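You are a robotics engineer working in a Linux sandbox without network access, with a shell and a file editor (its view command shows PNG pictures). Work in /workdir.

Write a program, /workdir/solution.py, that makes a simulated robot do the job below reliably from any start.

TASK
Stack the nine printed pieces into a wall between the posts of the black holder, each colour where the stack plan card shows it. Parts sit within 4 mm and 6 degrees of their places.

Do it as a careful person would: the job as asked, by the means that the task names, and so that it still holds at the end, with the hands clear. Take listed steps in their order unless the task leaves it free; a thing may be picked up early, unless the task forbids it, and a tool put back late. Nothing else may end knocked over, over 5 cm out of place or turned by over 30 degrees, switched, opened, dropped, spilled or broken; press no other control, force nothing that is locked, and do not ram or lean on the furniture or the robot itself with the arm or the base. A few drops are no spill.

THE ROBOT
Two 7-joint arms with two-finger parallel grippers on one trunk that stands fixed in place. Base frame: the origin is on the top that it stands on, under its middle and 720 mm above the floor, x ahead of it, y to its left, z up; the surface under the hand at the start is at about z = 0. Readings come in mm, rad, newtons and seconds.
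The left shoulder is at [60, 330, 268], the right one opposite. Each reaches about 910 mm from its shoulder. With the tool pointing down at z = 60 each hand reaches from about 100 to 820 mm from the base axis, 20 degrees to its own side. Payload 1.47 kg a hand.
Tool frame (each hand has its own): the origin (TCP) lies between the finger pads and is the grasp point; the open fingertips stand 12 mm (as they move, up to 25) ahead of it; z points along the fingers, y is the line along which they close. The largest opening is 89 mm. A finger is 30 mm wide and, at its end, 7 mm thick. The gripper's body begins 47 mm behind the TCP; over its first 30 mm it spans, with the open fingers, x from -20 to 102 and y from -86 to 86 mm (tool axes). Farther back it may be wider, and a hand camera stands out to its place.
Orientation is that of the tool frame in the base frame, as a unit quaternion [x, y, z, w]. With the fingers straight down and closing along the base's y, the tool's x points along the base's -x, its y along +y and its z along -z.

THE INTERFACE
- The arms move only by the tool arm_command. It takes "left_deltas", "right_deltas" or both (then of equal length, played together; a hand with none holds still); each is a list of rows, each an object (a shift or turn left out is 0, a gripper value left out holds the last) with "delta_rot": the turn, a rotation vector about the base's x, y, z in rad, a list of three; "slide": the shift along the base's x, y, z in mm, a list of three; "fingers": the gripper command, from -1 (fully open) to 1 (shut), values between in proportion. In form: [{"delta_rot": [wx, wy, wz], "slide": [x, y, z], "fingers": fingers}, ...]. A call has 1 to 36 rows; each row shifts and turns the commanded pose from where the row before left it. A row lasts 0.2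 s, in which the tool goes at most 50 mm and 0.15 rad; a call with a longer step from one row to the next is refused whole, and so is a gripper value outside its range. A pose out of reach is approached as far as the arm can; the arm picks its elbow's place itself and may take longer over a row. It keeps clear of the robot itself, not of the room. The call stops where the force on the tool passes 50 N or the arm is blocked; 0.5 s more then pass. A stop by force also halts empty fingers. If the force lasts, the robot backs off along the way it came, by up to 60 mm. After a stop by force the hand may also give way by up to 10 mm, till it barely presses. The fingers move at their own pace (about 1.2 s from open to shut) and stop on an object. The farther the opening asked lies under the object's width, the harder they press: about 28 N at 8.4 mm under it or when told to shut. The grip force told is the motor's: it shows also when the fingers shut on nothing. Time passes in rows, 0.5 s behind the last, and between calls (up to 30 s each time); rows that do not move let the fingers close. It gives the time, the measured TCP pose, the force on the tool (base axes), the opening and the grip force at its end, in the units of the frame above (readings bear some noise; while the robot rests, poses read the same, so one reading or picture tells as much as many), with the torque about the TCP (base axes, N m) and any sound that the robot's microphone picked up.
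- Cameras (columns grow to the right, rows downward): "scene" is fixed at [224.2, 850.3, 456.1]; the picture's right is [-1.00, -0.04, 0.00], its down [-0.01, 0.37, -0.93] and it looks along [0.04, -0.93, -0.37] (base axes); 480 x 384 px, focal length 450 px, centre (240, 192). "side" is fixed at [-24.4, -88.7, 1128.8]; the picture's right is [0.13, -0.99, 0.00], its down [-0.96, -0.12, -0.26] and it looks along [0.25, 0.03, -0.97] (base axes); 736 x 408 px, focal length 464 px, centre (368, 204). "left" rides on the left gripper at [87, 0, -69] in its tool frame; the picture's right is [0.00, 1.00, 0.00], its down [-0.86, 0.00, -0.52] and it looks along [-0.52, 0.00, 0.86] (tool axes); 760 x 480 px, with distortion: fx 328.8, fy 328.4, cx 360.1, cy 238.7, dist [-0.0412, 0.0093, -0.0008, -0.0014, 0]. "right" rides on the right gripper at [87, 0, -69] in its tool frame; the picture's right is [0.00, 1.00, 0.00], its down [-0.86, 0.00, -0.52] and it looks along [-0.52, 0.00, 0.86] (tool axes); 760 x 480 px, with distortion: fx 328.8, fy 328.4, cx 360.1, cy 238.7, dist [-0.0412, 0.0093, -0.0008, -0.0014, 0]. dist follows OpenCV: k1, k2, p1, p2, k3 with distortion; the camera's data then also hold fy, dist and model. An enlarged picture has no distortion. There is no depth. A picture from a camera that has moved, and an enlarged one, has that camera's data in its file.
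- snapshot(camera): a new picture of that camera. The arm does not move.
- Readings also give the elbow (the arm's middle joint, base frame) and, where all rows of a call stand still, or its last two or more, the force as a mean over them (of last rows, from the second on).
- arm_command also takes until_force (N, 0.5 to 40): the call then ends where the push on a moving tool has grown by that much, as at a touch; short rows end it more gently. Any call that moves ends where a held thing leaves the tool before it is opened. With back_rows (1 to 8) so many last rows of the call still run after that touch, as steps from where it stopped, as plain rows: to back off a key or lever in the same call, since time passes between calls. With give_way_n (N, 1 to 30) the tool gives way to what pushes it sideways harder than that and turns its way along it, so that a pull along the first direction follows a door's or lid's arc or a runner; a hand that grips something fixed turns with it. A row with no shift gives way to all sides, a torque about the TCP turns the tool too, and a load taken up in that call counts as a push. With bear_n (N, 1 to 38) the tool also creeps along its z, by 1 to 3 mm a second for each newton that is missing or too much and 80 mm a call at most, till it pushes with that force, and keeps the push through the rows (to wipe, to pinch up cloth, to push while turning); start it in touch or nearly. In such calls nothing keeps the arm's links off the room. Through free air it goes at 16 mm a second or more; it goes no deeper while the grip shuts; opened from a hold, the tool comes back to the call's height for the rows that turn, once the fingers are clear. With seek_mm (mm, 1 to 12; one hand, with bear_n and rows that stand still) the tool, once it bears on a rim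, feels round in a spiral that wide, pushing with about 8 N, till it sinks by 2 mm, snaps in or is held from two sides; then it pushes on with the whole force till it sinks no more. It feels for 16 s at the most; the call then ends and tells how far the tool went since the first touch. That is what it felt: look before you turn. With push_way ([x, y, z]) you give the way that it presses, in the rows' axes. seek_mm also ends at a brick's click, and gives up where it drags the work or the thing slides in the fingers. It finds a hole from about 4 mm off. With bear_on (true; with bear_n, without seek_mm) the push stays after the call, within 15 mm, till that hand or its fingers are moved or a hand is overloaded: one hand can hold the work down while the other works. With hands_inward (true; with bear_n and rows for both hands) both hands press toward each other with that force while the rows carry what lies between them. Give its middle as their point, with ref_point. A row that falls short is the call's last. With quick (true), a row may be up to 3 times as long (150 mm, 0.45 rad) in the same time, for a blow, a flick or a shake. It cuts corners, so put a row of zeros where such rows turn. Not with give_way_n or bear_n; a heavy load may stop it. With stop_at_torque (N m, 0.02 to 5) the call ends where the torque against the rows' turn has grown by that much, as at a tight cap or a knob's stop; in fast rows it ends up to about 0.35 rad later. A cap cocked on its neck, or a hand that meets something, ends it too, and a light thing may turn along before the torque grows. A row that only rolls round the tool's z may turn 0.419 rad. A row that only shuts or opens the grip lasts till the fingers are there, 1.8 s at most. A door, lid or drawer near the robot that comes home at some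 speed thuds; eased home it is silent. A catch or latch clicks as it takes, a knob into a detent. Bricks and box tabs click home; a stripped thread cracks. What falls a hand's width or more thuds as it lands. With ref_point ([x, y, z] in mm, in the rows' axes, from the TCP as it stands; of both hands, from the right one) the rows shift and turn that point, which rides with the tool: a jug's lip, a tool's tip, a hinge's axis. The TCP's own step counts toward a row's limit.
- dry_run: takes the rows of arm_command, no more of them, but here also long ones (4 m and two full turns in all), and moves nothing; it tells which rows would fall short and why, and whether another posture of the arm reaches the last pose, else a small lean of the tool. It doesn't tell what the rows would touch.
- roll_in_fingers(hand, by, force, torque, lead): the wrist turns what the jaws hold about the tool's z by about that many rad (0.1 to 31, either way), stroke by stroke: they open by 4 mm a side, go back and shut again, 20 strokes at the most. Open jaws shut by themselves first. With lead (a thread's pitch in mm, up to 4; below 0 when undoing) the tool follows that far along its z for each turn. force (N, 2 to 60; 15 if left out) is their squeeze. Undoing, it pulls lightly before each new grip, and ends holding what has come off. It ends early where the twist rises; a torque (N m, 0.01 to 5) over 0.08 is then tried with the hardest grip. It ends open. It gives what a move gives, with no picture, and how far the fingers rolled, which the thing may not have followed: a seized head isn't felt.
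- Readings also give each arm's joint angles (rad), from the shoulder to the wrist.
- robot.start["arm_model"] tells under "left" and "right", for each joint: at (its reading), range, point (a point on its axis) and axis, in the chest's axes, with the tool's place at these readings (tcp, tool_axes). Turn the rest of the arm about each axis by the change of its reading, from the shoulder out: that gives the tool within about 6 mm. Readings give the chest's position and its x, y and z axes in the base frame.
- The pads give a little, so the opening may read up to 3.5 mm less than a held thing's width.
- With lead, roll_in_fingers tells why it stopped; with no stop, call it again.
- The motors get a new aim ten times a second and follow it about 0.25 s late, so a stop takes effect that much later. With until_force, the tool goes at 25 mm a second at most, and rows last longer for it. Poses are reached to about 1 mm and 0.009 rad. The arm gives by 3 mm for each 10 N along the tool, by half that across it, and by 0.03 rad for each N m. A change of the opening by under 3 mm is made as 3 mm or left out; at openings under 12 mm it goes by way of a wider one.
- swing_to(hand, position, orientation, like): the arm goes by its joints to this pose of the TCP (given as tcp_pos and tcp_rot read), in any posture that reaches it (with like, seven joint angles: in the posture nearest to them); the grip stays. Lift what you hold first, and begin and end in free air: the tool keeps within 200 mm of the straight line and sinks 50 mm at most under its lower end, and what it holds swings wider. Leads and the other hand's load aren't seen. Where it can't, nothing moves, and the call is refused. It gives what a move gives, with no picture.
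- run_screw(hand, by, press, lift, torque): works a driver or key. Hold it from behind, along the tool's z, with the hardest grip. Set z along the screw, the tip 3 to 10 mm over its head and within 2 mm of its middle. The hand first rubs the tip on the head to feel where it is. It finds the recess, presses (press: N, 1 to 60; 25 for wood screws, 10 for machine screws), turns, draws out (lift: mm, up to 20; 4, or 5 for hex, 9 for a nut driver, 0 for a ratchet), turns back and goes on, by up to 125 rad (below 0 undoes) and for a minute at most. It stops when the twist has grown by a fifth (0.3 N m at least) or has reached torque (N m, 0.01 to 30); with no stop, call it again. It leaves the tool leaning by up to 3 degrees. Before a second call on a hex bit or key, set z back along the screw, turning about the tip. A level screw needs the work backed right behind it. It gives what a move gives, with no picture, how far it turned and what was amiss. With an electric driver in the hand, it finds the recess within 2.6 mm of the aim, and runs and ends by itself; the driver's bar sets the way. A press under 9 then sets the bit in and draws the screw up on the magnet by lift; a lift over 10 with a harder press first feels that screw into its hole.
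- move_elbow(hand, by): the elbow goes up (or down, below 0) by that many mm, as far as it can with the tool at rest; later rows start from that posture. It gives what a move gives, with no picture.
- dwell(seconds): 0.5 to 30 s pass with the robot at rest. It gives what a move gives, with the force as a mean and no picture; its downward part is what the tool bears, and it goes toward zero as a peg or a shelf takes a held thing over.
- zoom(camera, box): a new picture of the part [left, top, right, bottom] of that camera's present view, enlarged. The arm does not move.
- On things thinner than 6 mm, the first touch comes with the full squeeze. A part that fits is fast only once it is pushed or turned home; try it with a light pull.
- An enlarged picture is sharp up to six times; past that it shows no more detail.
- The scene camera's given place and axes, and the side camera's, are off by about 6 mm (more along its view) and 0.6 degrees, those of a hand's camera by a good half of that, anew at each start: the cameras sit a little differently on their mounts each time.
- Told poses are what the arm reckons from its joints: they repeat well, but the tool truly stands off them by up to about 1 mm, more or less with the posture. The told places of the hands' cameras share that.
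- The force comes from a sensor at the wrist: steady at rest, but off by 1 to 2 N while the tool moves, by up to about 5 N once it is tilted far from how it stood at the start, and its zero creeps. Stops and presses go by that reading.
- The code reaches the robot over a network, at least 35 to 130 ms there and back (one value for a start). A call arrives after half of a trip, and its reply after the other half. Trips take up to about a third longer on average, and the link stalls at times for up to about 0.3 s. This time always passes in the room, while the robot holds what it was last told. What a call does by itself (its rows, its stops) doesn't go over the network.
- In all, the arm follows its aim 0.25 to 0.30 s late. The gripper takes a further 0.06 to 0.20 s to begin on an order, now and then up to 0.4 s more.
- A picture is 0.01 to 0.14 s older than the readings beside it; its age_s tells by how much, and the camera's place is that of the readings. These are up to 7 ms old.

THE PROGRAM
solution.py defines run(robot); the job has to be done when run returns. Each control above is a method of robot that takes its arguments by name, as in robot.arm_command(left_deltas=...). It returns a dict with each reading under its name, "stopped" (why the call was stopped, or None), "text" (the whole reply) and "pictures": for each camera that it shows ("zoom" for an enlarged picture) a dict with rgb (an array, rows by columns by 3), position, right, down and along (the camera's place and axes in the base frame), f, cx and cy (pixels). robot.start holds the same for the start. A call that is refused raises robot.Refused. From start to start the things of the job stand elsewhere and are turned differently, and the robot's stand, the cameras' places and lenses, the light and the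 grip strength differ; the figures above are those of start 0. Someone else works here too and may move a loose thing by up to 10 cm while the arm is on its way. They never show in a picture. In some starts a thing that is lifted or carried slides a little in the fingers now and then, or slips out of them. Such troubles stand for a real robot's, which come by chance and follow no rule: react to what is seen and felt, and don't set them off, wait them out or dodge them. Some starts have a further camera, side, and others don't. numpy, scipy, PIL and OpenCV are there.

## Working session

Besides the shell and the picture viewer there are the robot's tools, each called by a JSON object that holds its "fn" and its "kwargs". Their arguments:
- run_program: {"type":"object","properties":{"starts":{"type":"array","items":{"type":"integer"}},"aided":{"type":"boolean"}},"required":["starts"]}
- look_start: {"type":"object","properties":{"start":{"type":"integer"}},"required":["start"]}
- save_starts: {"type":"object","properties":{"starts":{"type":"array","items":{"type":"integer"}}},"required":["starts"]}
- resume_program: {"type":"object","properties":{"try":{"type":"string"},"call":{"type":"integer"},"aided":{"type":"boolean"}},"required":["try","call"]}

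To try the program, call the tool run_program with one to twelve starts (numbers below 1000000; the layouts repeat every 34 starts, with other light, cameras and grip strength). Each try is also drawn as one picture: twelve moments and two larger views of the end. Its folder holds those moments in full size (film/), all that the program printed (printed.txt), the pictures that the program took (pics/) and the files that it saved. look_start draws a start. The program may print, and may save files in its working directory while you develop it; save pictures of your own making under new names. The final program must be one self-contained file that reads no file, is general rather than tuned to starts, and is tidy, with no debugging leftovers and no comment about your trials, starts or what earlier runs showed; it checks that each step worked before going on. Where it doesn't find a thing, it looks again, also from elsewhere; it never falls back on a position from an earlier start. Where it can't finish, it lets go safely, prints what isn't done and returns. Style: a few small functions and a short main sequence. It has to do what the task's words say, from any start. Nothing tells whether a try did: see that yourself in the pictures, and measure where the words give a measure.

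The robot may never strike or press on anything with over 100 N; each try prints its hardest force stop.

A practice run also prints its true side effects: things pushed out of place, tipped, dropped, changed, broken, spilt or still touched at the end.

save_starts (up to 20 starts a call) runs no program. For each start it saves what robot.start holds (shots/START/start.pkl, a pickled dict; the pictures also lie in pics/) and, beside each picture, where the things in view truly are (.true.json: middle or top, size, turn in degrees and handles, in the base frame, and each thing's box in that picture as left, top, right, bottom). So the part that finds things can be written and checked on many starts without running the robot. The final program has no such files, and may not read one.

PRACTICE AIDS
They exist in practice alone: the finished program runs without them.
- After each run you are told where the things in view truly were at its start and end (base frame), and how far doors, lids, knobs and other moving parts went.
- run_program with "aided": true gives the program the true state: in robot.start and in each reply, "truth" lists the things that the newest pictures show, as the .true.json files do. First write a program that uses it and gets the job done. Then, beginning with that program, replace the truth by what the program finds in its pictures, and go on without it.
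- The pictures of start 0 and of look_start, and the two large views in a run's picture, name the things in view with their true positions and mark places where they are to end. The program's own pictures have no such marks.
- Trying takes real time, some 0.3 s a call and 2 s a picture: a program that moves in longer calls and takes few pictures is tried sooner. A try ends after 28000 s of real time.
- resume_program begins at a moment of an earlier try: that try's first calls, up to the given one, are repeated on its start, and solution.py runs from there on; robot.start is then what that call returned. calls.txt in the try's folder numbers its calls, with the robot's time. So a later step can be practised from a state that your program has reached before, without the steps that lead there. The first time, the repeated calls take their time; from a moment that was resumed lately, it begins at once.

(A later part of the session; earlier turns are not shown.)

```bash
cd /workdir && cat parts/a_*.py parts/b_*.py
```

```text
"""Builds the wall of nine pieces that the stack plan card shows.

The card, the holder and the pieces are found by fitting their shapes to the hand cameras'
pictures. Each piece is stood up on the table, gripped anew by its two faces and lowered
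into the wall by touch. Lengths are in mm. The frames of the card, the holder and the pieces
have x to the right, y away from the viewer and z up, as seen from the front.
"""
from collections import Counter, namedtuple
from contextlib import suppress
from dataclasses import dataclass, replace
from functools import partial
from itertools import dropwhile, product
from operator import attrgetter, itemgetter

import cv2
import numpy as np
from scipy.ndimage import gaussian_filter1d, maximum_filter1d
from scipy.sparse.csgraph import dijkstra
from scipy.spatial import ConvexHull, Delaunay
from scipy.spatial.transform import Rotation
from scipy.special import softmax


class Trouble(Exception):
    """A step did not work out."""


class Refusal(Trouble):
    """A step could not be begun; nothing has moved."""


# ---------------------------------------------------------------- poses and solids
# A pose is a 4 x 4 matrix. A solid is a box with rounded edges, kept as a 5 x 4 array:
# its pose, then its three half sizes and its radius. Leading axes hold many of either.

def frame(position=(0, 0, 0), rotation=np.eye(3)):
    position, rotation = np.asarray(position), np.asarray(rotation)
    pose = np.zeros(np.broadcast_shapes(position.shape[:-1], rotation.shape[:-2]) + (4, 4))
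    pose[..., :3, :3], pose[..., :3, 3], pose[..., 3, 3] = rotation, position, 1
    return pose


def shift(x=0, y=0, z=0):
    return frame(np.stack(np.broadcast_arrays(x, y, z), -1))


def turn(axis, degrees):
    vectors = np.outer(np.radians(degrees), np.eye(3)["xyz".index(axis)])
    return frame(rotation=Rotation.from_rotvec(vectors).as_matrix().reshape(np.shape(degrees) + (3, 3)))


def inverse(pose):
    back = pose[..., :3, :3].swapaxes(-1, -2)
    return frame(-(back @ pose[..., :3, 3:])[..., 0], back)


def apply(pose, points):
    return points @ pose[..., :3, :3].swapaxes(-1, -2) + pose[..., None, :3, 3]


def difference(start, goal):
    """The shift and the rotation vector, in base axes, that lead from start to goal."""
    rotation = goal[..., :3, :3] @ start[..., :3, :3].swapaxes(-1, -2)
    return np.concatenate([goal[..., :3, 3] - start[..., :3, 3], Rotation.from_matrix(rotation).as_rotvec()], -1)


def nudged(pose, step):
    return frame(pose[..., :3, 3] + step[..., :3], Rotation.from_rotvec(step[..., 3:]).as_matrix() @ pose[..., :3, :3])


def is_near(first, second, distance, degrees):
    gap = difference(first, second)
    return length(gap[:3]) < distance and length(gap[3:]) < np.radians(degrees)


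def length(vectors):
    return np.linalg.norm(vectors, axis=-1)


def unit(vectors):
    return vectors / np.maximum(length(vectors), 1e-9)[..., None]


def grid(*axes):
    return np.stack(np.meshgrid(*axes, indexing="ij"), -1).reshape(-1, len(axes)).astype(float)


def box(low, high, radius=0.0):
    low, high = np.array(low, float), np.array(high, float)
    return np.vstack([frame((low + high) / 2), [*abs(high - low) / 2, radius]])[None]


def balls(start, end, radius, count):
    return join(*[box(centre - radius, centre + radius, radius) for centre in np.linspace(start, end, count)])


def join(*groups):
    return np.concatenate(groups or [np.zeros((0, 5, 4))], -3)


def placed(pose, solids):
    poses = pose[..., None, :, :] @ solids[..., :4, :]
    return np.concatenate([poses, np.broadcast_to(solids[..., 4:, :], poses[..., :1, :].shape)], -2)


def grown(solids, by):
    solids = solids.copy()
    solids[..., 4, :] = np.maximum(solids[..., 4, :] + by, 0)
    return solids


def corners(solids):
    return apply(solids[:, :4], grid(*[(-1, 1)] * 3) * solids[:, None, 4, :3]).reshape(-1, 3)


def is_inside(points, solids):
    local = apply(inverse(solids[:, :4]), points.reshape(-1, 3))
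    return (abs(local) < solids[:, None, 4, :3]).all(2).any(0).reshape(points.shape[:-1])


def ray_length(origin, rays, solids):
    """How far each unit ray runs before it meets a solid."""
    local = inverse(solids[:, :4])
    start, way = apply(local, origin[None]), rays @ solids[:, :3, :3] + 1e-12
    half = solids[:, None, 4, :3] * np.sign(way)
    enter, leave = ((-half - start) / way).max(-1), ((half - start) / way).min(-1)
    return np.where((enter < leave) & (enter > 0), enter, np.inf).min(0, initial=np.inf)


def separation(solids, half):
    """A lower bound of the distance from each solid to the box with these half sizes at the origin."""
    centre, sides, radius = solids[:, :3, 3], solids[:, :3, :3], solids[:, 4, 3]
    own = sides.swapaxes(1, 2)
    axes = unit(np.concatenate([(centre - np.clip(centre, -half, half))[:, None], own, 0 * own + np.eye(3)]
                               + [np.cross(own, axis) for axis in np.eye(3)], 1))
    spread = (abs(axes @ sides) * (solids[:, 4, :3] - radius[:, None])[:, None]).sum(2)
    return (abs(axes @ centre[..., None])[..., 0] - abs(axes) @ half - spread).max(1) - radius


def clearance(groups, obstacles, enough=20.0):
    """The least gap between each group of solids and the obstacles, counted up to enough."""
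    least = np.full(len(groups), enough)
    solids = groups.reshape(-1, 5, 4)
    centres = solids[:, :3, 3].copy()
    bounds = length(solids[:, 4, :3] - solids[:, 4, 3:]) + solids[:, 4, 3] + enough
    for local, (*half, radius) in zip(inverse(obstacles[:, :4]), obstacles[:, 4]):
        core = np.array(half) - radius
        outside = np.maximum(abs(apply(local, centres)) - core, 0)
        near = np.flatnonzero(np.einsum("ij,ij->i", outside, outside) < (bounds + radius) ** 2)
        near = near[least[near // groups.shape[1]] > 0]
        if len(near):
            np.minimum.at(least, near // groups.shape[1], separation(placed(local, solids[near]), core) - radius)
    return least


# ---------------------------------------------------------------- the things of the job

PITCH, CUBE, COLUMNS, ROWS = 28.0, 27.2, 9, 4
PLATE = 8.0
HOLDER = join(box((-152.3, -38, 0), (152.3, 38, PLATE), 2), *[part for side in (-1, 1) for part in (
    box((side * 126.4, -18.4, PLATE), (side * 138.4, 18.4, 116)),
    box((side * 130, -18.4, 116), (side * 138.4, 18.4, 123.4)),
    box((-126.4, side * 14.4, PLATE), (126.4, side * 18.4, 14)))])
CARD_FACE, CARD_CELL, CARD_MARGIN = turn("x", -30), 38.0, 80.0
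CARD = join(placed(CARD_FACE, box((-210, 0, 0), (210, 4, 305))), box((-205, 60, 0), (205, 195, 100)))
# The wall behind the card and the room for what hangs on it, in the card's frame.
BACK_WALL = join(box((-2000, 195, -100), (2000, 400, 1500)), box((-2000, 135, 470), (2000, 400, 1500)))
TABLE = box((-2000, -2000, -200), (2000, 2000, 0))
MAST = join(box((-47, -47, -40), (47, 47, 85), 30), box((-120, -30, 55), (75, 30, 108), 8),
            placed(shift(z=100) @ turn("y", -16), box((-20, -17, 0), (20, 17, 800), 12)),
            box((-330, -130, 640), (-90, 130, 950), 20))
# Hue in degrees from and to, and the least saturation, once the table's colour is WOOD.
HUES = {"pink": (320, 358, 0.3), "red": (355, 372, 0.68), "orange": (12, 29, 0.72), "yellow": (29, 62, 0.62),
        "green": (80, 146, 0.4), "teal": (148, 196, 0.35), "blue": (200, 246, 0.35), "purple": (250, 320, 0.3)}
COLOURS = [*HUES, "white"]
LABELS = COLOURS + ["black", "wood"]
WOOD = np.array([172.0, 130.0, 91.0])


@dataclass(eq=False)
class Thing:
    colour: str
    shape: np.ndarray
    pose: np.ndarray = None
    slot: np.ndarray = None     # a piece's place in the holder's frame
    found: bool = False         # whether the pose is borne out by the last look
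    seated: bool = False

    @property
    def solids(self):
        return join() if self.pose is None else placed(self.pose, self.shape)


def piece_from_plan(colour, plan):
    rows, columns = np.nonzero(plan == colour)
    cells = np.c_[(columns - (COLUMNS - 1) / 2) * PITCH, 0 * rows, PLATE + CUBE / 2 + rows * PITCH]
    middle = cells.mean(0)
    cubes = [box(cell - CUBE / 2, cell + CUBE / 2, 1.1) for cell in cells - middle]
    return Thing(colour, join(*cubes), slot=frame(middle))


def symmetries(shape):
    """The turns that bring a piece's outline onto itself."""
    cells = shape[:, :3, 3]
    turns = [turn("y", quarter) @ turn("z", half) for quarter in (0, 90, 180, 270) for half in (0, 180)]
    return np.array([t for t in turns if length(apply(t, cells)[:, None] - cells).min(1).max() < 1])


def rests(shape):
    """The poses in which a piece rests on the table, each with the lean (rad) that would tip it."""
    found = [(shift(z=CUBE / 2) @ turn("x", side), 1.0) for side in (-90, 90)]
    profile = corners(shape)[:, ::2]
    hull = profile[ConvexHull(profile).vertices]
    for first, second in zip(hull, np.roll(hull, -1, 0)):
        along = unit(second - first)
        height = first @ (along[1], -along[0])
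        lean = np.arctan2(min(-first @ along, second @ along), height)
        if lean > 0.1:
            found.append((shift(z=height) @ turn("y", np.degrees(np.arctan2(along[1], along[0]))), lean))
    return found
```

```bash
cd /workdir && cat parts/c_*.py
```

```text
# ---------------------------------------------------------------- seeing

# Each edge of a box: the normals of the two faces that meet there, and its direction.
BOX_EDGES = np.array([np.roll(np.diag([*signs, 1]), axis, 1) for signs in product((-1, 1), repeat=2) for axis in range(3)])
OUTLINE, CREASE, GROOVE = range(3)
FAINTEST_EDGE, GRAZING = 0.008, 0.3
# How far (mm, rad) a fit may move each kind of unknown.
ON_TABLE = np.diag([8, 8, 0.05, 5e-4, 5e-4, 0.012])
ANYHOW = np.diag([8, 8, 8, 0.2, 0.2, 0.2])
FIXED = np.zeros((6, 6))
IN_FINGERS = (4, 1.5, 4, 0.006, 0.01, 0.006)
SLIPPED = (4, 1.5, 4, 0.006, 0.08, 0.006)
IN_WALL = (0.5, 0.1, 0.03, 0.001, 0.003, 0.003)
ARM_ERROR = np.array([0.4, 0.4, 0.4, 7e-4, 7e-4, 7e-4])
MOUNT_ERROR = (3, 3, 6, 0.006, 0.006, 0.006)
# How well pictures bear out a thing's edges (up to 1), how many edge points they show, and whether they prove every part.
Support = namedtuple("Support", "share count whole pose", defaults=(0, 0, False, None))


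def freedom(pose, spreads):
    """Spreads along and about a pose's own axes, as a matrix in base axes."""
    return np.kron(np.eye(2), pose[:3, :3]) * spreads


def table_colour(rgb):
    hue, saturation, value = cv2.split(cv2.cvtColor(rgb.astype(np.float32), cv2.COLOR_RGB2HSV))
    wood = (hue > 8) & (hue < 45) & (saturation > 0.3) & (saturation < 0.75) & (value > 80)
    return np.median(rgb[wood], 0) if wood.any() else WOOD


def label_pixels(rgb):
    hue, saturation, value = cv2.split(cv2.cvtColor(rgb, cv2.COLOR_RGB2HSV))
    labels = np.full(hue.shape, LABELS.index("wood"), np.uint8)
    labels[saturation < 0.3] = LABELS.index("white")
    labels[value < 62] = LABELS.index("black")
    woody = (abs(hue - 30) < 7) & (saturation < 0.76)
    for index, (low, high, least) in enumerate(HUES.values()):
        vivid = (saturation > least) & (saturation * value > (30 if low < 70 or low > 300 else 14)) & ~woody
        labels[vivid & ((hue - low) % 360 < high - low)] = index
    return labels


class View:
    """A picture without distortion or colour cast, and the solids that may hide things in it."""

    def __init__(self, picture, wood, blockers, mount=np.eye(4)):
        self.lens = np.array([[picture["f"], 0, picture["cx"] - 0.5],
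                              [0, picture.get("fy", picture["f"]), picture["cy"] - 0.5], [0, 0, 1]])
        rgb = cv2.undistort(picture["rgb"], self.lens, np.array(picture.get("dist", np.zeros(5)), float))
        self.rgb = cv2.GaussianBlur((rgb * (WOOD / wood)).astype(np.float32), (0, 0), 0.7)
        self.labels = label_pixels(self.rgb)
        self.size = np.array(self.labels.shape[::-1])
        axes = Rotation.from_matrix(np.c_[picture["right"], picture["down"], picture["along"]])
        self.told = self.pose = frame(picture["position"], axes.as_matrix()) @ mount
        self.blockers = blockers

    @property
    def eye(self):
        return self.pose[:3, 3]

    def project(self, points):
        seen = (points - self.eye) @ (self.pose[:3, :3] @ self.lens.T)
        return np.where(seen[..., 2:] > 10, seen[..., :2] / np.maximum(seen[..., 2:], 10), -1e3)

    def shows(self, pixels):
        return ((pixels > 2) & (pixels < self.size - 3)).all(-1)

    def overlooks(self, points):
        """Whether the camera is near and high enough to measure things at these points."""
        return length(points - self.eye) < min(650, np.sqrt(1300 * max(self.eye[2], 60)))

    def rays(self, pixels):
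        return unit(np.c_[pixels, np.ones(len(pixels))] @ (self.pose[:3, :3] @ np.linalg.inv(self.lens)).T)

    def sees(self, points, others=join()):
        free = ray_length(self.eye, unit(points - self.eye), join(self.blockers, others))
        return self.shows(self.project(points)) & (free > length(points - self.eye) - 3)

    def hidden(self, others=join()):
        """The mask of the pixels that blockers or other solids cover."""
        columns, rows = self.size // 6
        rays = self.rays((grid(range(rows), range(columns))[:, ::-1] + 0.5) * self.size / (columns, rows))
        covered = np.isfinite(ray_length(self.eye, rays, join(self.blockers, others))).reshape(rows, columns)
        return cv2.resize(covered.astype(np.float32), tuple(self.size)) > 0.5

    def sample(self, image, points):
        """The image's values where the points appear, 0 outside of it."""
        pixels = np.clip(np.rint(self.project(points)), -1, self.size).astype(int)
        return np.pad(image, (0, 1))[pixels[..., 1], pixels[..., 0]]


def edges(solids, eye):
    """Points on the edges of some solids that show from eye, their normals across the view, their kinds,
    and how squarely their faces are seen."""
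    core = solids[:, 4, :3] - solids[:, 4, 3:]
    which, edge = grid(range(len(solids)), range(len(BOX_EDGES))).astype(int).T
    counts = np.ceil((core[which] * abs(BOX_EDGES[edge, 2])).sum(1) / 2.5).astype(int)
    spots = np.concatenate([(2 * np.arange(count) + 1) / count - 1 for count in counts])[:, None]
    which, edge = np.repeat(which, counts), BOX_EDGES[np.repeat(edge, counts)]
    axes, radius = solids[which, :3, :3].swapaxes(1, 2), solids[which, 4, 3:]
    points = solids[which, :3, 3] + (((edge[:, 0] + edge[:, 1] + spots * edge[:, 2]) * core[which])[:, None] @ axes)[:, 0]
    faces, along = edge[:, :2] @ axes, (edge @ axes)[:, 2]
    covered = is_inside(points[:, None] + 3 * faces - faces[:, ::-1], solids)
    slant = ((faces * (eye - points)[:, None]).sum(2) - radius) / length(eye - points)[:, None]
    facing = (slant > 0) & ~covered
    normals = unit(np.cross(points - eye, along))
    normals *= np.where((normals * faces.sum(1)).sum(1) < 0, -1, 1)[:, None]
    kinds = np.select([covered.any(1), facing.all(1)], [GROOVE, CREASE], OUTLINE)
    groove = (faces * np.where(covered, 1.35, 0.1)[..., None]).sum(1)
    outmost = faces[np.arange(len(faces)), (faces * normals[:, None]).sum(2).argmax(1)]
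    points = points + radius * np.choose(kinds[:, None], [outmost, faces.mean(1), groove])
    shown = facing.any(1) & (ray_length(eye, unit(points - eye), grown(solids, -0.8)) > length(points - eye) - 2)
    shown &= (kinds == OUTLINE) | ~(facing & (slant < 0.08)).any(1)
    points, normals, kinds = points[shown], normals[shown], kinds[shown]
    backed = np.isfinite(ray_length(eye, unit(points + 2 * normals - eye), grown(solids, 0.5)))
    return points, normals, np.where(backed & (kinds == OUTLINE), CREASE, kinds), (slant * facing).max(1)[shown]


def edge_offsets(view, thing, others, reach, least_slant=0.0):
    """The visible edge points and normals, how far along each normal the picture has that edge
    (NaN where it has none within reach), and how exactly that can be told."""
    points, normals, kinds, slants = edges(thing.solids, view.eye)
    seen = view.sees(points, others) & view.sees(points - 2 * normals, others)
    seen &= (slants > least_slant) | (kinds == OUTLINE) & ~is_inside(points, grown(others, 3))
    if thing.colour == "black":     # its foot merges with its shadow
        seen &= (kinds == OUTLINE) & (points[:, 2] > PLATE / 2)
    else:
        seen &= (kinds == OUTLINE) | view.sees(points + 2 * normals, others)
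    points, normals, kinds = points[seen], normals[seen], kinds[seen, None]
    pixel = (points - view.eye) @ view.pose[:3, 2] / view.lens[0, 0]
    if not seen.any():
        return points, normals, pixel, pixel
    span = int(min(reach / pixel.min(), 60)) + 7
    steps = np.arange(-span, span + 0.1, 0.5)
    spans = np.outer(pixel, steps)
    where = view.project(points[:, None] + spans[..., None] * normals[:, None]).astype(np.float32)
    own = cv2.remap(view.labels, where, None, cv2.INTER_NEAREST, borderMode=cv2.BORDER_REPLICATE) == LABELS.index(thing.colour)
    colours = cv2.remap(view.rgb, where, None, cv2.INTER_LINEAR, borderMode=cv2.BORDER_REPLICATE)
    step = length(gaussian_filter1d(colours, 1, axis=1, order=1))
    valley = 4 * gaussian_filter1d(length(colours), 2, order=2, truncate=6).clip(0)
    strength = np.where(kinds == GROOVE, valley, step)
    contrast = strength / (gaussian_filter1d(length(colours), 4) + 60) / FAINTEST_EDGE
    ending = -gaussian_filter1d(1.0 * own, 3, order=1) * (kinds == OUTLINE)
    peaks = (strength == maximum_filter1d(strength, 7)) & (contrast > 1) & (abs(spans) < np.maximum(reach, 2.5 * pixel)[:, None])
    scores = np.where(peaks, -1 / np.maximum(contrast, 1) + 6 * ending - 0.5 * abs(spans) / reach, -np.inf)
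    weights = strength ** 3 * (abs(steps - steps[scores.argmax(1), None]) <= 2) + 1e-9
    offsets = (weights * spans).sum(1) / weights.sum(1)
    return points, normals, np.where(peaks.any(1), offsets, np.nan), np.where(kinds[:, 0] == OUTLINE, 0.15, 0.4) + 0.5 * pixel


def support(views, thing, others):
    matches, parts, own = [], [], []
    for view in views:
        points, normals, offsets, noise = edge_offsets(view, thing, others, 1.5, GRAZING)
        inner = np.array(LABELS)[view.sample(view.labels, points - 3 * normals)]
        own.extend((inner == thing.colour) | (inner == "wood") & (thing.colour == "white"))     # white takes on its tint
        matches.extend(np.nan_to_num(1 / (1 + (offsets / noise / 2) ** 4)))
        parts.extend(length(points[:, None] - thing.solids[:, :3, 3]).argmin(1))
    weakest = np.bincount(parts, np.subtract(matches, 0.5), len(thing.shape)).min()
    share = min(sum(matches), 6 * sum(own)) / max(len(own), 1) + 0.04 * min(weakest, 0)
    return Support(share, len(own), weakest > 1.5, thing.pose)


def lever(points, normals, pose):
    return np.c_[normals, np.cross(points - pose[:3, 3], normals)]


def adjust(views, freedoms, others=join(), reaches=(8, 5, 3, 1.5, 1.5), arm_error=0.0, mount_error=0.0):
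    """Moves things and cameras, as far as each is free to, till the outlines lie on the edges seen.
    Returns the correction that the views' camera mount needs."""
    things = list(freedoms)
    starts = [item.pose for item in things + views]
    unknown = np.zeros((len(starts) + 1, 6))
    for reach in reaches:
        system, pull = np.eye(unknown.size), -unknown.ravel()
        for (i, thing), (j, view) in product(enumerate(things), enumerate(views, len(things))):
            cover = join(others, *[other.solids for other in things if other is not thing])
            found = edge_offsets(view, thing, cover, reach)
            points, normals, offsets, noise = (part[np.isfinite(found[2])] for part in found)
            slopes = np.zeros((len(points),) + unknown.shape)
            slopes[:, i] = lever(points, normals, thing.pose) @ freedoms[thing]
            slopes[:, j] = -lever(points, normals, view.pose) @ freedom(view.pose, arm_error)
            slopes[:, -1] = -lever(points, normals, view.pose) @ freedom(view.pose, mount_error)
            slopes = slopes.reshape(len(points), unknown.size)
            weights = 1 / noise ** 2 / (1 + (offsets / np.maximum(noise, 0.5 * reach - 0.5)) ** 2) ** 2
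            system += slopes.T * weights @ slopes
            pull += slopes.T * weights @ offsets
        unknown += np.linalg.solve(system, pull).reshape(-1, 6)
        mount = nudged(np.eye(4), unknown[-1] * mount_error)
        for item, start, step in zip(things + views, starts, unknown):
            item.pose = (nudged(start, freedoms[item] @ step) if item in freedoms
                         else start @ mount @ nudged(np.eye(4), step * arm_error))
    return mount


def best_fit(views, thing, guesses, free, others):
    """Fits a thing from one guessed pose after another, the likeliest first, and returns the best support."""
    best = Support()
    for pose in guesses:
        trial = replace(thing, pose=pose)
        adjust(views, {trial: free}, others)
        fit = support(views, trial, others)
        if fit.count > 30 and fit.share + 0.1 * fit.whole > best.share + 0.1 * best.whole + 0.03:
            best = fit
        if best.share > 0.93 and best.whole:
            break
    return best


def agreement(evidence, poses):
    """How well each pose suits the evidence: triples of a view, votes for its pixels and model points."""
    return sum(view.sample(votes, apply(poses, points)).mean(-1) for view, votes, points in evidence)


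def best_placing(evidence, places, step, rest=np.eye(4)):
    """The pose on the table that suits the evidence best, sought from a grid of x, y and heading."""
    def poses(rows):
        return shift(rows[:, 0], rows[:, 1]) @ turn("z", rows[:, 2]) @ rest

    for scale in (0.5, 0.25, 0.12, 0.06, 0):
        scores = np.concatenate([agreement(evidence, poses(places[i:i + 4000])) for i in range(0, len(places), 4000)])
        best = places[np.argsort(-scores)[:6]]
        places = (best[:, None] + grid(*[(-1, 0, 1)] * 3) * step * scale).reshape(-1, 3)
    return poses(best)[0], scores.max()


def find_pattern(views, pattern, step, others=join()):
    """The pose on the table at which the views show the pattern's colours at its points, or None."""
    evidence, coverage = [], []
    for view in views:
        free = 1 - view.hidden(others).astype(np.int8)
        for names, points in pattern:
            evidence.append((view, (2 * np.isin(LABELS, names).astype(np.int8) - 1)[view.labels] * free, points))
            coverage.append((view, free, points))
    places = grid(np.arange(100, 800, step[0]), np.arange(-600, 601, step[1]), np.arange(-180, 1, step[2]))
    pose, score = best_placing(evidence, places, step)
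    return pose if score > max(0.6 * len(pattern), 0.5 * agreement(coverage, pose)) else None


def card_cells():
    across, up = (np.arange(COLUMNS) - (COLUMNS - 1) / 2) * CARD_CELL, CARD_MARGIN + (np.arange(ROWS) + 0.5) * CARD_CELL
    return grid(up, [0], across)[:, ::-1]


def find_card(views):
    paper = np.r_[grid(range(-180, 181, 60), [0], (18, 60, 248)), grid((-198, 198), [0], range(40, 300, 50))]
    drawn = np.r_[grid(range(-180, 181, 90), [0], [75]), grid((-178, 178), [0], (110, 160, 210))]
    pattern = [(list(HUES), card_cells()), (["white"], paper), (["black"], drawn)]
    return find_pattern(views, [(names, apply(CARD_FACE, points)) for names, points in pattern], (20, 20, 7.5))


def find_holder(views, card):
    body = np.r_[grid((-146, -90, -40, 40, 90, 146), (-34, -24, 24, 34), [PLATE]), grid((-132, 132), (-14, 14), (40, 75, 110))]
    around = np.r_[grid(range(-140, 141, 56), (-60, -48, 48, 60), [0]), grid((-174, -162, 162, 174), (-30, 30), [0])]
    return find_pattern(views, [(["black"], body), (["wood"], around)], (20, 20, 7.5), card.solids)


def read_plan(views, card):
    """The colour of each cell on the card, bottom row first; None unless each colour has four."""
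    spots = apply(card.pose @ CARD_FACE, (card_cells()[:, None] + grid((-8, 0, 8), [0], (-8, 0, 8))).reshape(-1, 3))
    votes = sum(np.eye(len(LABELS))[view.sample(view.labels, spots)] * view.sees(spots)[:, None] for view in views)
    votes = votes.reshape(ROWS, COLUMNS, -1, len(LABELS)).sum(2)[..., :len(COLOURS)]
    plan = np.array(COLOURS)[votes.argmax(2)]
    return plan if votes.max(2).min() >= 5 and all((plan == colour).sum() == 4 for colour in COLOURS) else None


def blobs(view, mask):
    """Where on the table the largest piece-sized patches of a mask lie."""
    _, _, stats, middles = cv2.connectedComponentsWithStats(
        cv2.morphologyEx(mask.astype(np.uint8), cv2.MORPH_CLOSE, np.ones((5, 5))))
    rays = view.rays(middles[1:])
    distance = (CUBE / 2 - view.eye[2]) / np.minimum(rays[:, 2], -1e-3)
    area = stats[1:, cv2.CC_STAT_AREA] * (distance / view.lens[0, 0]) ** 2 * (rays @ view.pose[:3, 2]) ** 3
    spots = view.eye + rays * distance[:, None]
    likely = np.flatnonzero((area > 1200) & (area < 16000) & view.overlooks(spots))
    return spots[likely[np.argsort(abs(area[likely] - 4000))[:3]]]


def piece_evidence(view, piece, others):
    votes = (view.labels == LABELS.index(piece.colour)).astype(np.int8) - (view.labels == LABELS.index("wood"))
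    return view, votes * ~view.hidden(others), corners(grown(piece.shape, -3))


def find_resting(view, piece, others):
    """The best fit of a piece that rests on the table to a view."""
    if not len(blobs(view, view.labels == LABELS.index(piece.colour))):
        return Support()
    evidence, guesses = piece_evidence(view, piece, others), []
    for middle in blobs(view, evidence[1] > 0):
        placings = []
        for rest, _ in rests(piece.shape):
            spot = middle + (view.eye - middle) * (rest[2, 3] - middle[2]) / (view.eye[2] - middle[2])
            places = grid(range(-16, 17, 8), range(-16, 17, 8), range(0, 360, 15)) + (*spot[:2], 0)
            placings.append(best_placing([evidence], places, (8, 8, 15), rest))
        placings.sort(key=itemgetter(1), reverse=True)
        guesses += [pose for pose, score in placings if score > max(0.3, placings[0][1] - 0.2)]
    return best_fit([view], piece, guesses, ON_TABLE, others)


def free_guesses(evidence, piece, others, random):
    """Poses of any kind, round a piece's last one, that suit the evidence of several views."""
    spots = grid(range(-160, 161, 10), range(-160, 161, 10), range(10, 160, 10)) + (*piece.pose[:2, 3], 0)
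    counts = sum(view.sample(votes, spots) for view, votes, _ in evidence) * ~is_inside(spots, others)
    if (counts > 1).sum() < 10:
        return []
    poses = frame(random.choice(spots[counts >= max(2, counts.max() - 1)], 1500), Rotation.random(1500, random).as_matrix())
    for scale in 0.9 ** np.arange(24):
        steps = scale * random.normal(0, (9, 9, 9, 0.25, 0.25, 0.25), (len(poses), 6000 // len(poses), 6))
        steps[:, 0] = 0
        trials = nudged(np.repeat(poses, steps.shape[1], 0), steps.reshape(-1, 6)).reshape(len(poses), -1, 4, 4)
        trials[..., 2, 3] -= np.minimum(apply(trials, corners(piece.shape))[..., 2].min(-1), 0)
        scores = agreement(evidence, trials)
        kept = np.argsort(-scores.max(1))[:max(10, len(poses) * 3 // 4)]
        poses = trials[kept, scores[kept].argmax(1)]
    return poses
```

```bash
cd /workdir && cat parts/d_*.py
```

```text
# ---------------------------------------------------------------- the arms

WIDE_OPEN, PLAY = 88.8, 16.0
MAST_BEARING = 1.8      # the first joint's angle at which an arm would go behind the mast
HAND = join(box((-25, -55, -43), (25, 55, -85), 8), box((-42, -58, -85), (42, 58, -180), 20),
            box((-61, -21, -79), (-30, 21, -129), 4), box((69, -19, -61), (117, 19, -111), 12),
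            box((36, -10, -88), (85, 10, -132), 8))


def fingertip(opening):
    """How far the fingertips stand ahead of the TCP."""
    return np.sqrt(55.0 ** 2 - (opening / 2 - 9) ** 2) - 30


def fingers(shut, opened):
    """The room that the fingers take up between two openings, in the tool frame."""
    inner, outer, tip = shut / 2, opened / 2, fingertip(shut)
    one = join(box((-15.5, inner, tip), (15.5, outer + 7, tip - 14)),
               box((-16, inner, tip - 12), (16, outer + 14, tip - 40)),
               box((-16, inner + 2, tip - 36), (16, outer + 26, tip - 72), 5),
               box((-8, outer + 20, tip - 52), (8, min(86, outer + 50), -95), 5))
    return join(one, placed(turn("z", 180), one))


def link_solids(side):
    """Balls that cover each link of the arm as it stands with all joints at zero."""
    chains = {1: [((0, 80, 0), (0, 75, 117), 50, 3), ((0, 0, 112), (0, 0, 172), 50, 2)],
              2: [((0, 0, 227), (52, 30, 293), 50, 2)],
              3: [((52, -55, 293), (-25, -50, 387), 48, 3), ((-25, 0, 372), (-25, 0, 477), 46, 3)],
              4: [((-25, -35, 532), (-25, -42, 635), 44, 3)],
              5: [((-25, 20, 635), (-95, 0, 622), 48, 2), ((-60, 10, 645), (-101, 0, 675), 46, 2)]}
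    flip = np.array([1, -side, 1])
    return {link: join(*[balls(start * flip, end * flip, *size) for start, end, *size in rows])
            for link, rows in chains.items()}


class Arm:
    """One arm's kinematics, shape, controls and camera. Both arms share the newest readings."""

    def __init__(self, robot, name, readings):
        self.robot, self.name, self.readings = robot, name, readings
        self.side = 1 if name == "left" else -1
        model, chest = robot.start["arm_model"][name], np.array(robot.start["chest position"])
        self.at, (self.low, self.high) = np.array(model["at"]), np.array(model["range"]).T
        self.points, self.axes = model["point"] + chest, unit(np.array(model["axis"]))
        self.tool_at = frame(model["tcp"] + chest, Rotation.from_matrix(np.transpose(model["tool_axes"])).as_matrix())
        self.shoulder, self.high[0] = self.points[0], MAST_BEARING
        upright = inverse(self.links(np.zeros((1, 7)))[0]) @ frame(self.shoulder)
        self.shapes = {link: placed(upright[link], solids) for link, solids in link_solids(self.side).items()}
        self.column = placed(shift(*self.shoulder[:2]), join(
            box((-52, -52, -60), (52, 52, 325), 52), box((-110, -25, 0), (0, 25, 65)),
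            *[placed(turn("z", angle), box((-64, -27, 0), (64, 27, 12))) for angle in (0, 45, 90, 135)]))
        self.woods = [table_colour(robot.start["pictures"][name]["rgb"])]
        self.mount = np.eye(4)              # how the camera sits off its told pose
        self.offset = np.zeros(3)           # what makes this arm's told positions agree with the other's
        self.first_view = View(robot.start["pictures"][name], WOOD, join())
        self.camera = inverse(self.pose) @ self.first_view.pose
        self.home, self.aim = self.posture, self.pose
        self.load = self.hold = None        # the piece in the fingers and its pose in the tool frame

    @property
    def pose(self):
        rotation = Rotation.from_quat(self.readings[self.name + "_tcp_rot"]).as_matrix()
        return frame(self.readings[self.name + "_tcp_pos"] + self.offset, rotation)

    @property
    def posture(self):
        return np.array(self.readings[self.name + "_joint angles"])

    @property
    def opening(self):
        return self.readings[self.name + "_gripper_width"]

    def links(self, postures):
        turns = Rotation.from_rotvec(((postures - self.at)[..., None] * self.axes).reshape(-1, 3))
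        turns = turns.as_matrix().reshape(-1, 7, 3, 3)
        links = frame(self.points - (turns @ self.points[..., None])[..., 0], turns)
        for joint in range(1, 7):
            links[:, joint] = links[:, joint - 1] @ links[:, joint]
        return links

    def tools(self, postures):
        return self.links(postures)[:, 6] @ self.tool_at

    def plain_postures(self, goals):
        """Postures with the elbow up that face the goals."""
        wrist = (goals @ shift(z=-247))[:, :3, 3] - self.shoulder
        postures = np.tile([0, 0, 0, 2, 0, 1.15, 0], (len(goals), 1))
        postures[:, 0] = np.arctan2(wrist[:, 1], wrist[:, 0]) * self.axes[0, 2]
        rest = inverse(self.tools(postures)) @ goals
        roll = np.arctan2(rest[:, 1, 0] - rest[:, 0, 1], rest[:, 0, 0] + rest[:, 1, 1])
        postures[:, 6] = roll * (self.axes[6] @ self.tool_at[:3, 2])
        return postures

    def solve(self, goals, near=None):
        """Postures that reach the goals, and how strained each is (infinite if out of reach)."""
        postures = self.plain_postures(goals) if near is None else near + np.zeros((len(goals), 7))
        for _ in range(10 if near is None else 5):
            links = self.links(postures)
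            tools = links[:, 6] @ self.tool_at
            axes = (links[..., :3, :3] @ self.axes[..., None])[..., 0]
            levers = tools[:, None, :3, 3] - apply(links, self.points[:, None])[:, :, 0]
            slopes = np.concatenate([np.cross(axes, levers) / 300, axes], 2)
            square = slopes.swapaxes(1, 2) @ slopes + 1e-3 * np.eye(6)
            error = difference(tools, goals) / (300, 300, 300, 1, 1, 1)
            step = (slopes @ np.linalg.solve(square, error[..., None]))[..., 0]
            postures += step / np.maximum(1, abs(step).max(1, keepdims=True) / 0.5)
        if near is None:
            postures[:, 6] = (postures[:, 6] + np.pi) % (2 * np.pi) - np.pi
        room = np.minimum(postures - self.low, self.high - postures).min(1)
        room = np.minimum(room, np.sqrt(np.linalg.eigvalsh(square)[:, 0]) - 0.04)
        return postures, np.where((length(error) < 2e-3) & (room > 0.08), 0.15 / np.maximum(room, 0.08), np.inf)

    def solids(self, posture):
        links = self.links(posture[None])[0]
        hand = placed(links[6] @ self.tool_at, join(HAND, fingers(self.opening + 9, self.opening)))
        return join(self.column, hand, *[placed(links[link], shape) for link, shape in self.shapes.items()])

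    def clearance(self, postures, carried, obstacles):
        """The least gap to the obstacles and to itself; carried are the fingers and their load."""
        links = self.links(postures)
        parts = {link: placed(links[:, link], shape) for link, shape in self.shapes.items()}
        hand = join(*[placed(links[:, 6] @ self.tool_at, solids) for solids in (HAND, carried)])
        outer = join(hand, parts[5], parts[4])
        return np.min([clearance(join(outer, parts[3], parts[2], parts[1]), obstacles),
                       clearance(outer, self.column, 28) - 8,
                       clearance(placed(inverse(links[:, 1]), outer), self.shapes[1]),
                       clearance(placed(inverse(links[:, 3]), hand), self.shapes[3])], 0)

    def call(self, control, **arguments):
        try:
            reply = getattr(self.robot, control)(**arguments)
        except self.robot.Refused as refusal:
            raise Refusal(f"{control} was refused: {refusal}") from refusal
        self.readings.update(reply)
        if self.load:
            self.load.pose = self.pose @ self.hold
            if self.opening < CUBE - 6:
                self.load.pose, self.load.found = shift(*self.load.pose[:2, 3]) @ rests(self.load.shape)[0][0], False
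                self.load, self.aim = None, self.pose
                raise Trouble("a piece slipped out of the fingers")
        return reply

    def slide(self, goal, pace=30.0, **options):
        """Moves the tool straight to the goal at pace mm a row; tells why if it was stopped.
        Each move makes up for half of what the last one missed its aim by."""
        way = difference(nudged(self.aim, difference(self.aim, self.pose) / 2), goal)
        count = int(min(36, max(length(way[:3]) / pace, length(way[3:]) / 0.12) + 1))
        row = {"slide": (way[:3] / count).tolist(), "delta_rot": (way[3:] / count).tolist()}
        stopped = self.call("arm_command", **{self.name + "_deltas": [row] * count}, **options)["stopped"]
        self.aim = self.pose if stopped else goal
        return stopped

    def swing(self, posture):
        """Moves the joints straight to a posture; tells why if it was stopped."""
        tools = self.tools(np.linspace(self.posture, posture, int(abs(posture - self.posture).max() / 0.3) + 2))
        try:
            stopped = self.call("swing_to", hand=self.name, like=posture.tolist(), position=(tools[-1, :3, 3] - self.offset).tolist(),
                                orientation=Rotation.from_matrix(tools[-1, :3, :3]).as_quat().tolist())["stopped"]
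        except Refusal:
            return next(filter(None, map(self.slide, tools[1:])), None)
        self.aim = self.pose if stopped else tools[-1]
        return stopped

    def set_opening(self, opening):
        if abs(opening - self.opening) > 3:
            self.call("arm_command", **{self.name + "_deltas": [{"fingers": 1 - 2 * min(opening / WIDE_OPEN, 1)}]})
```

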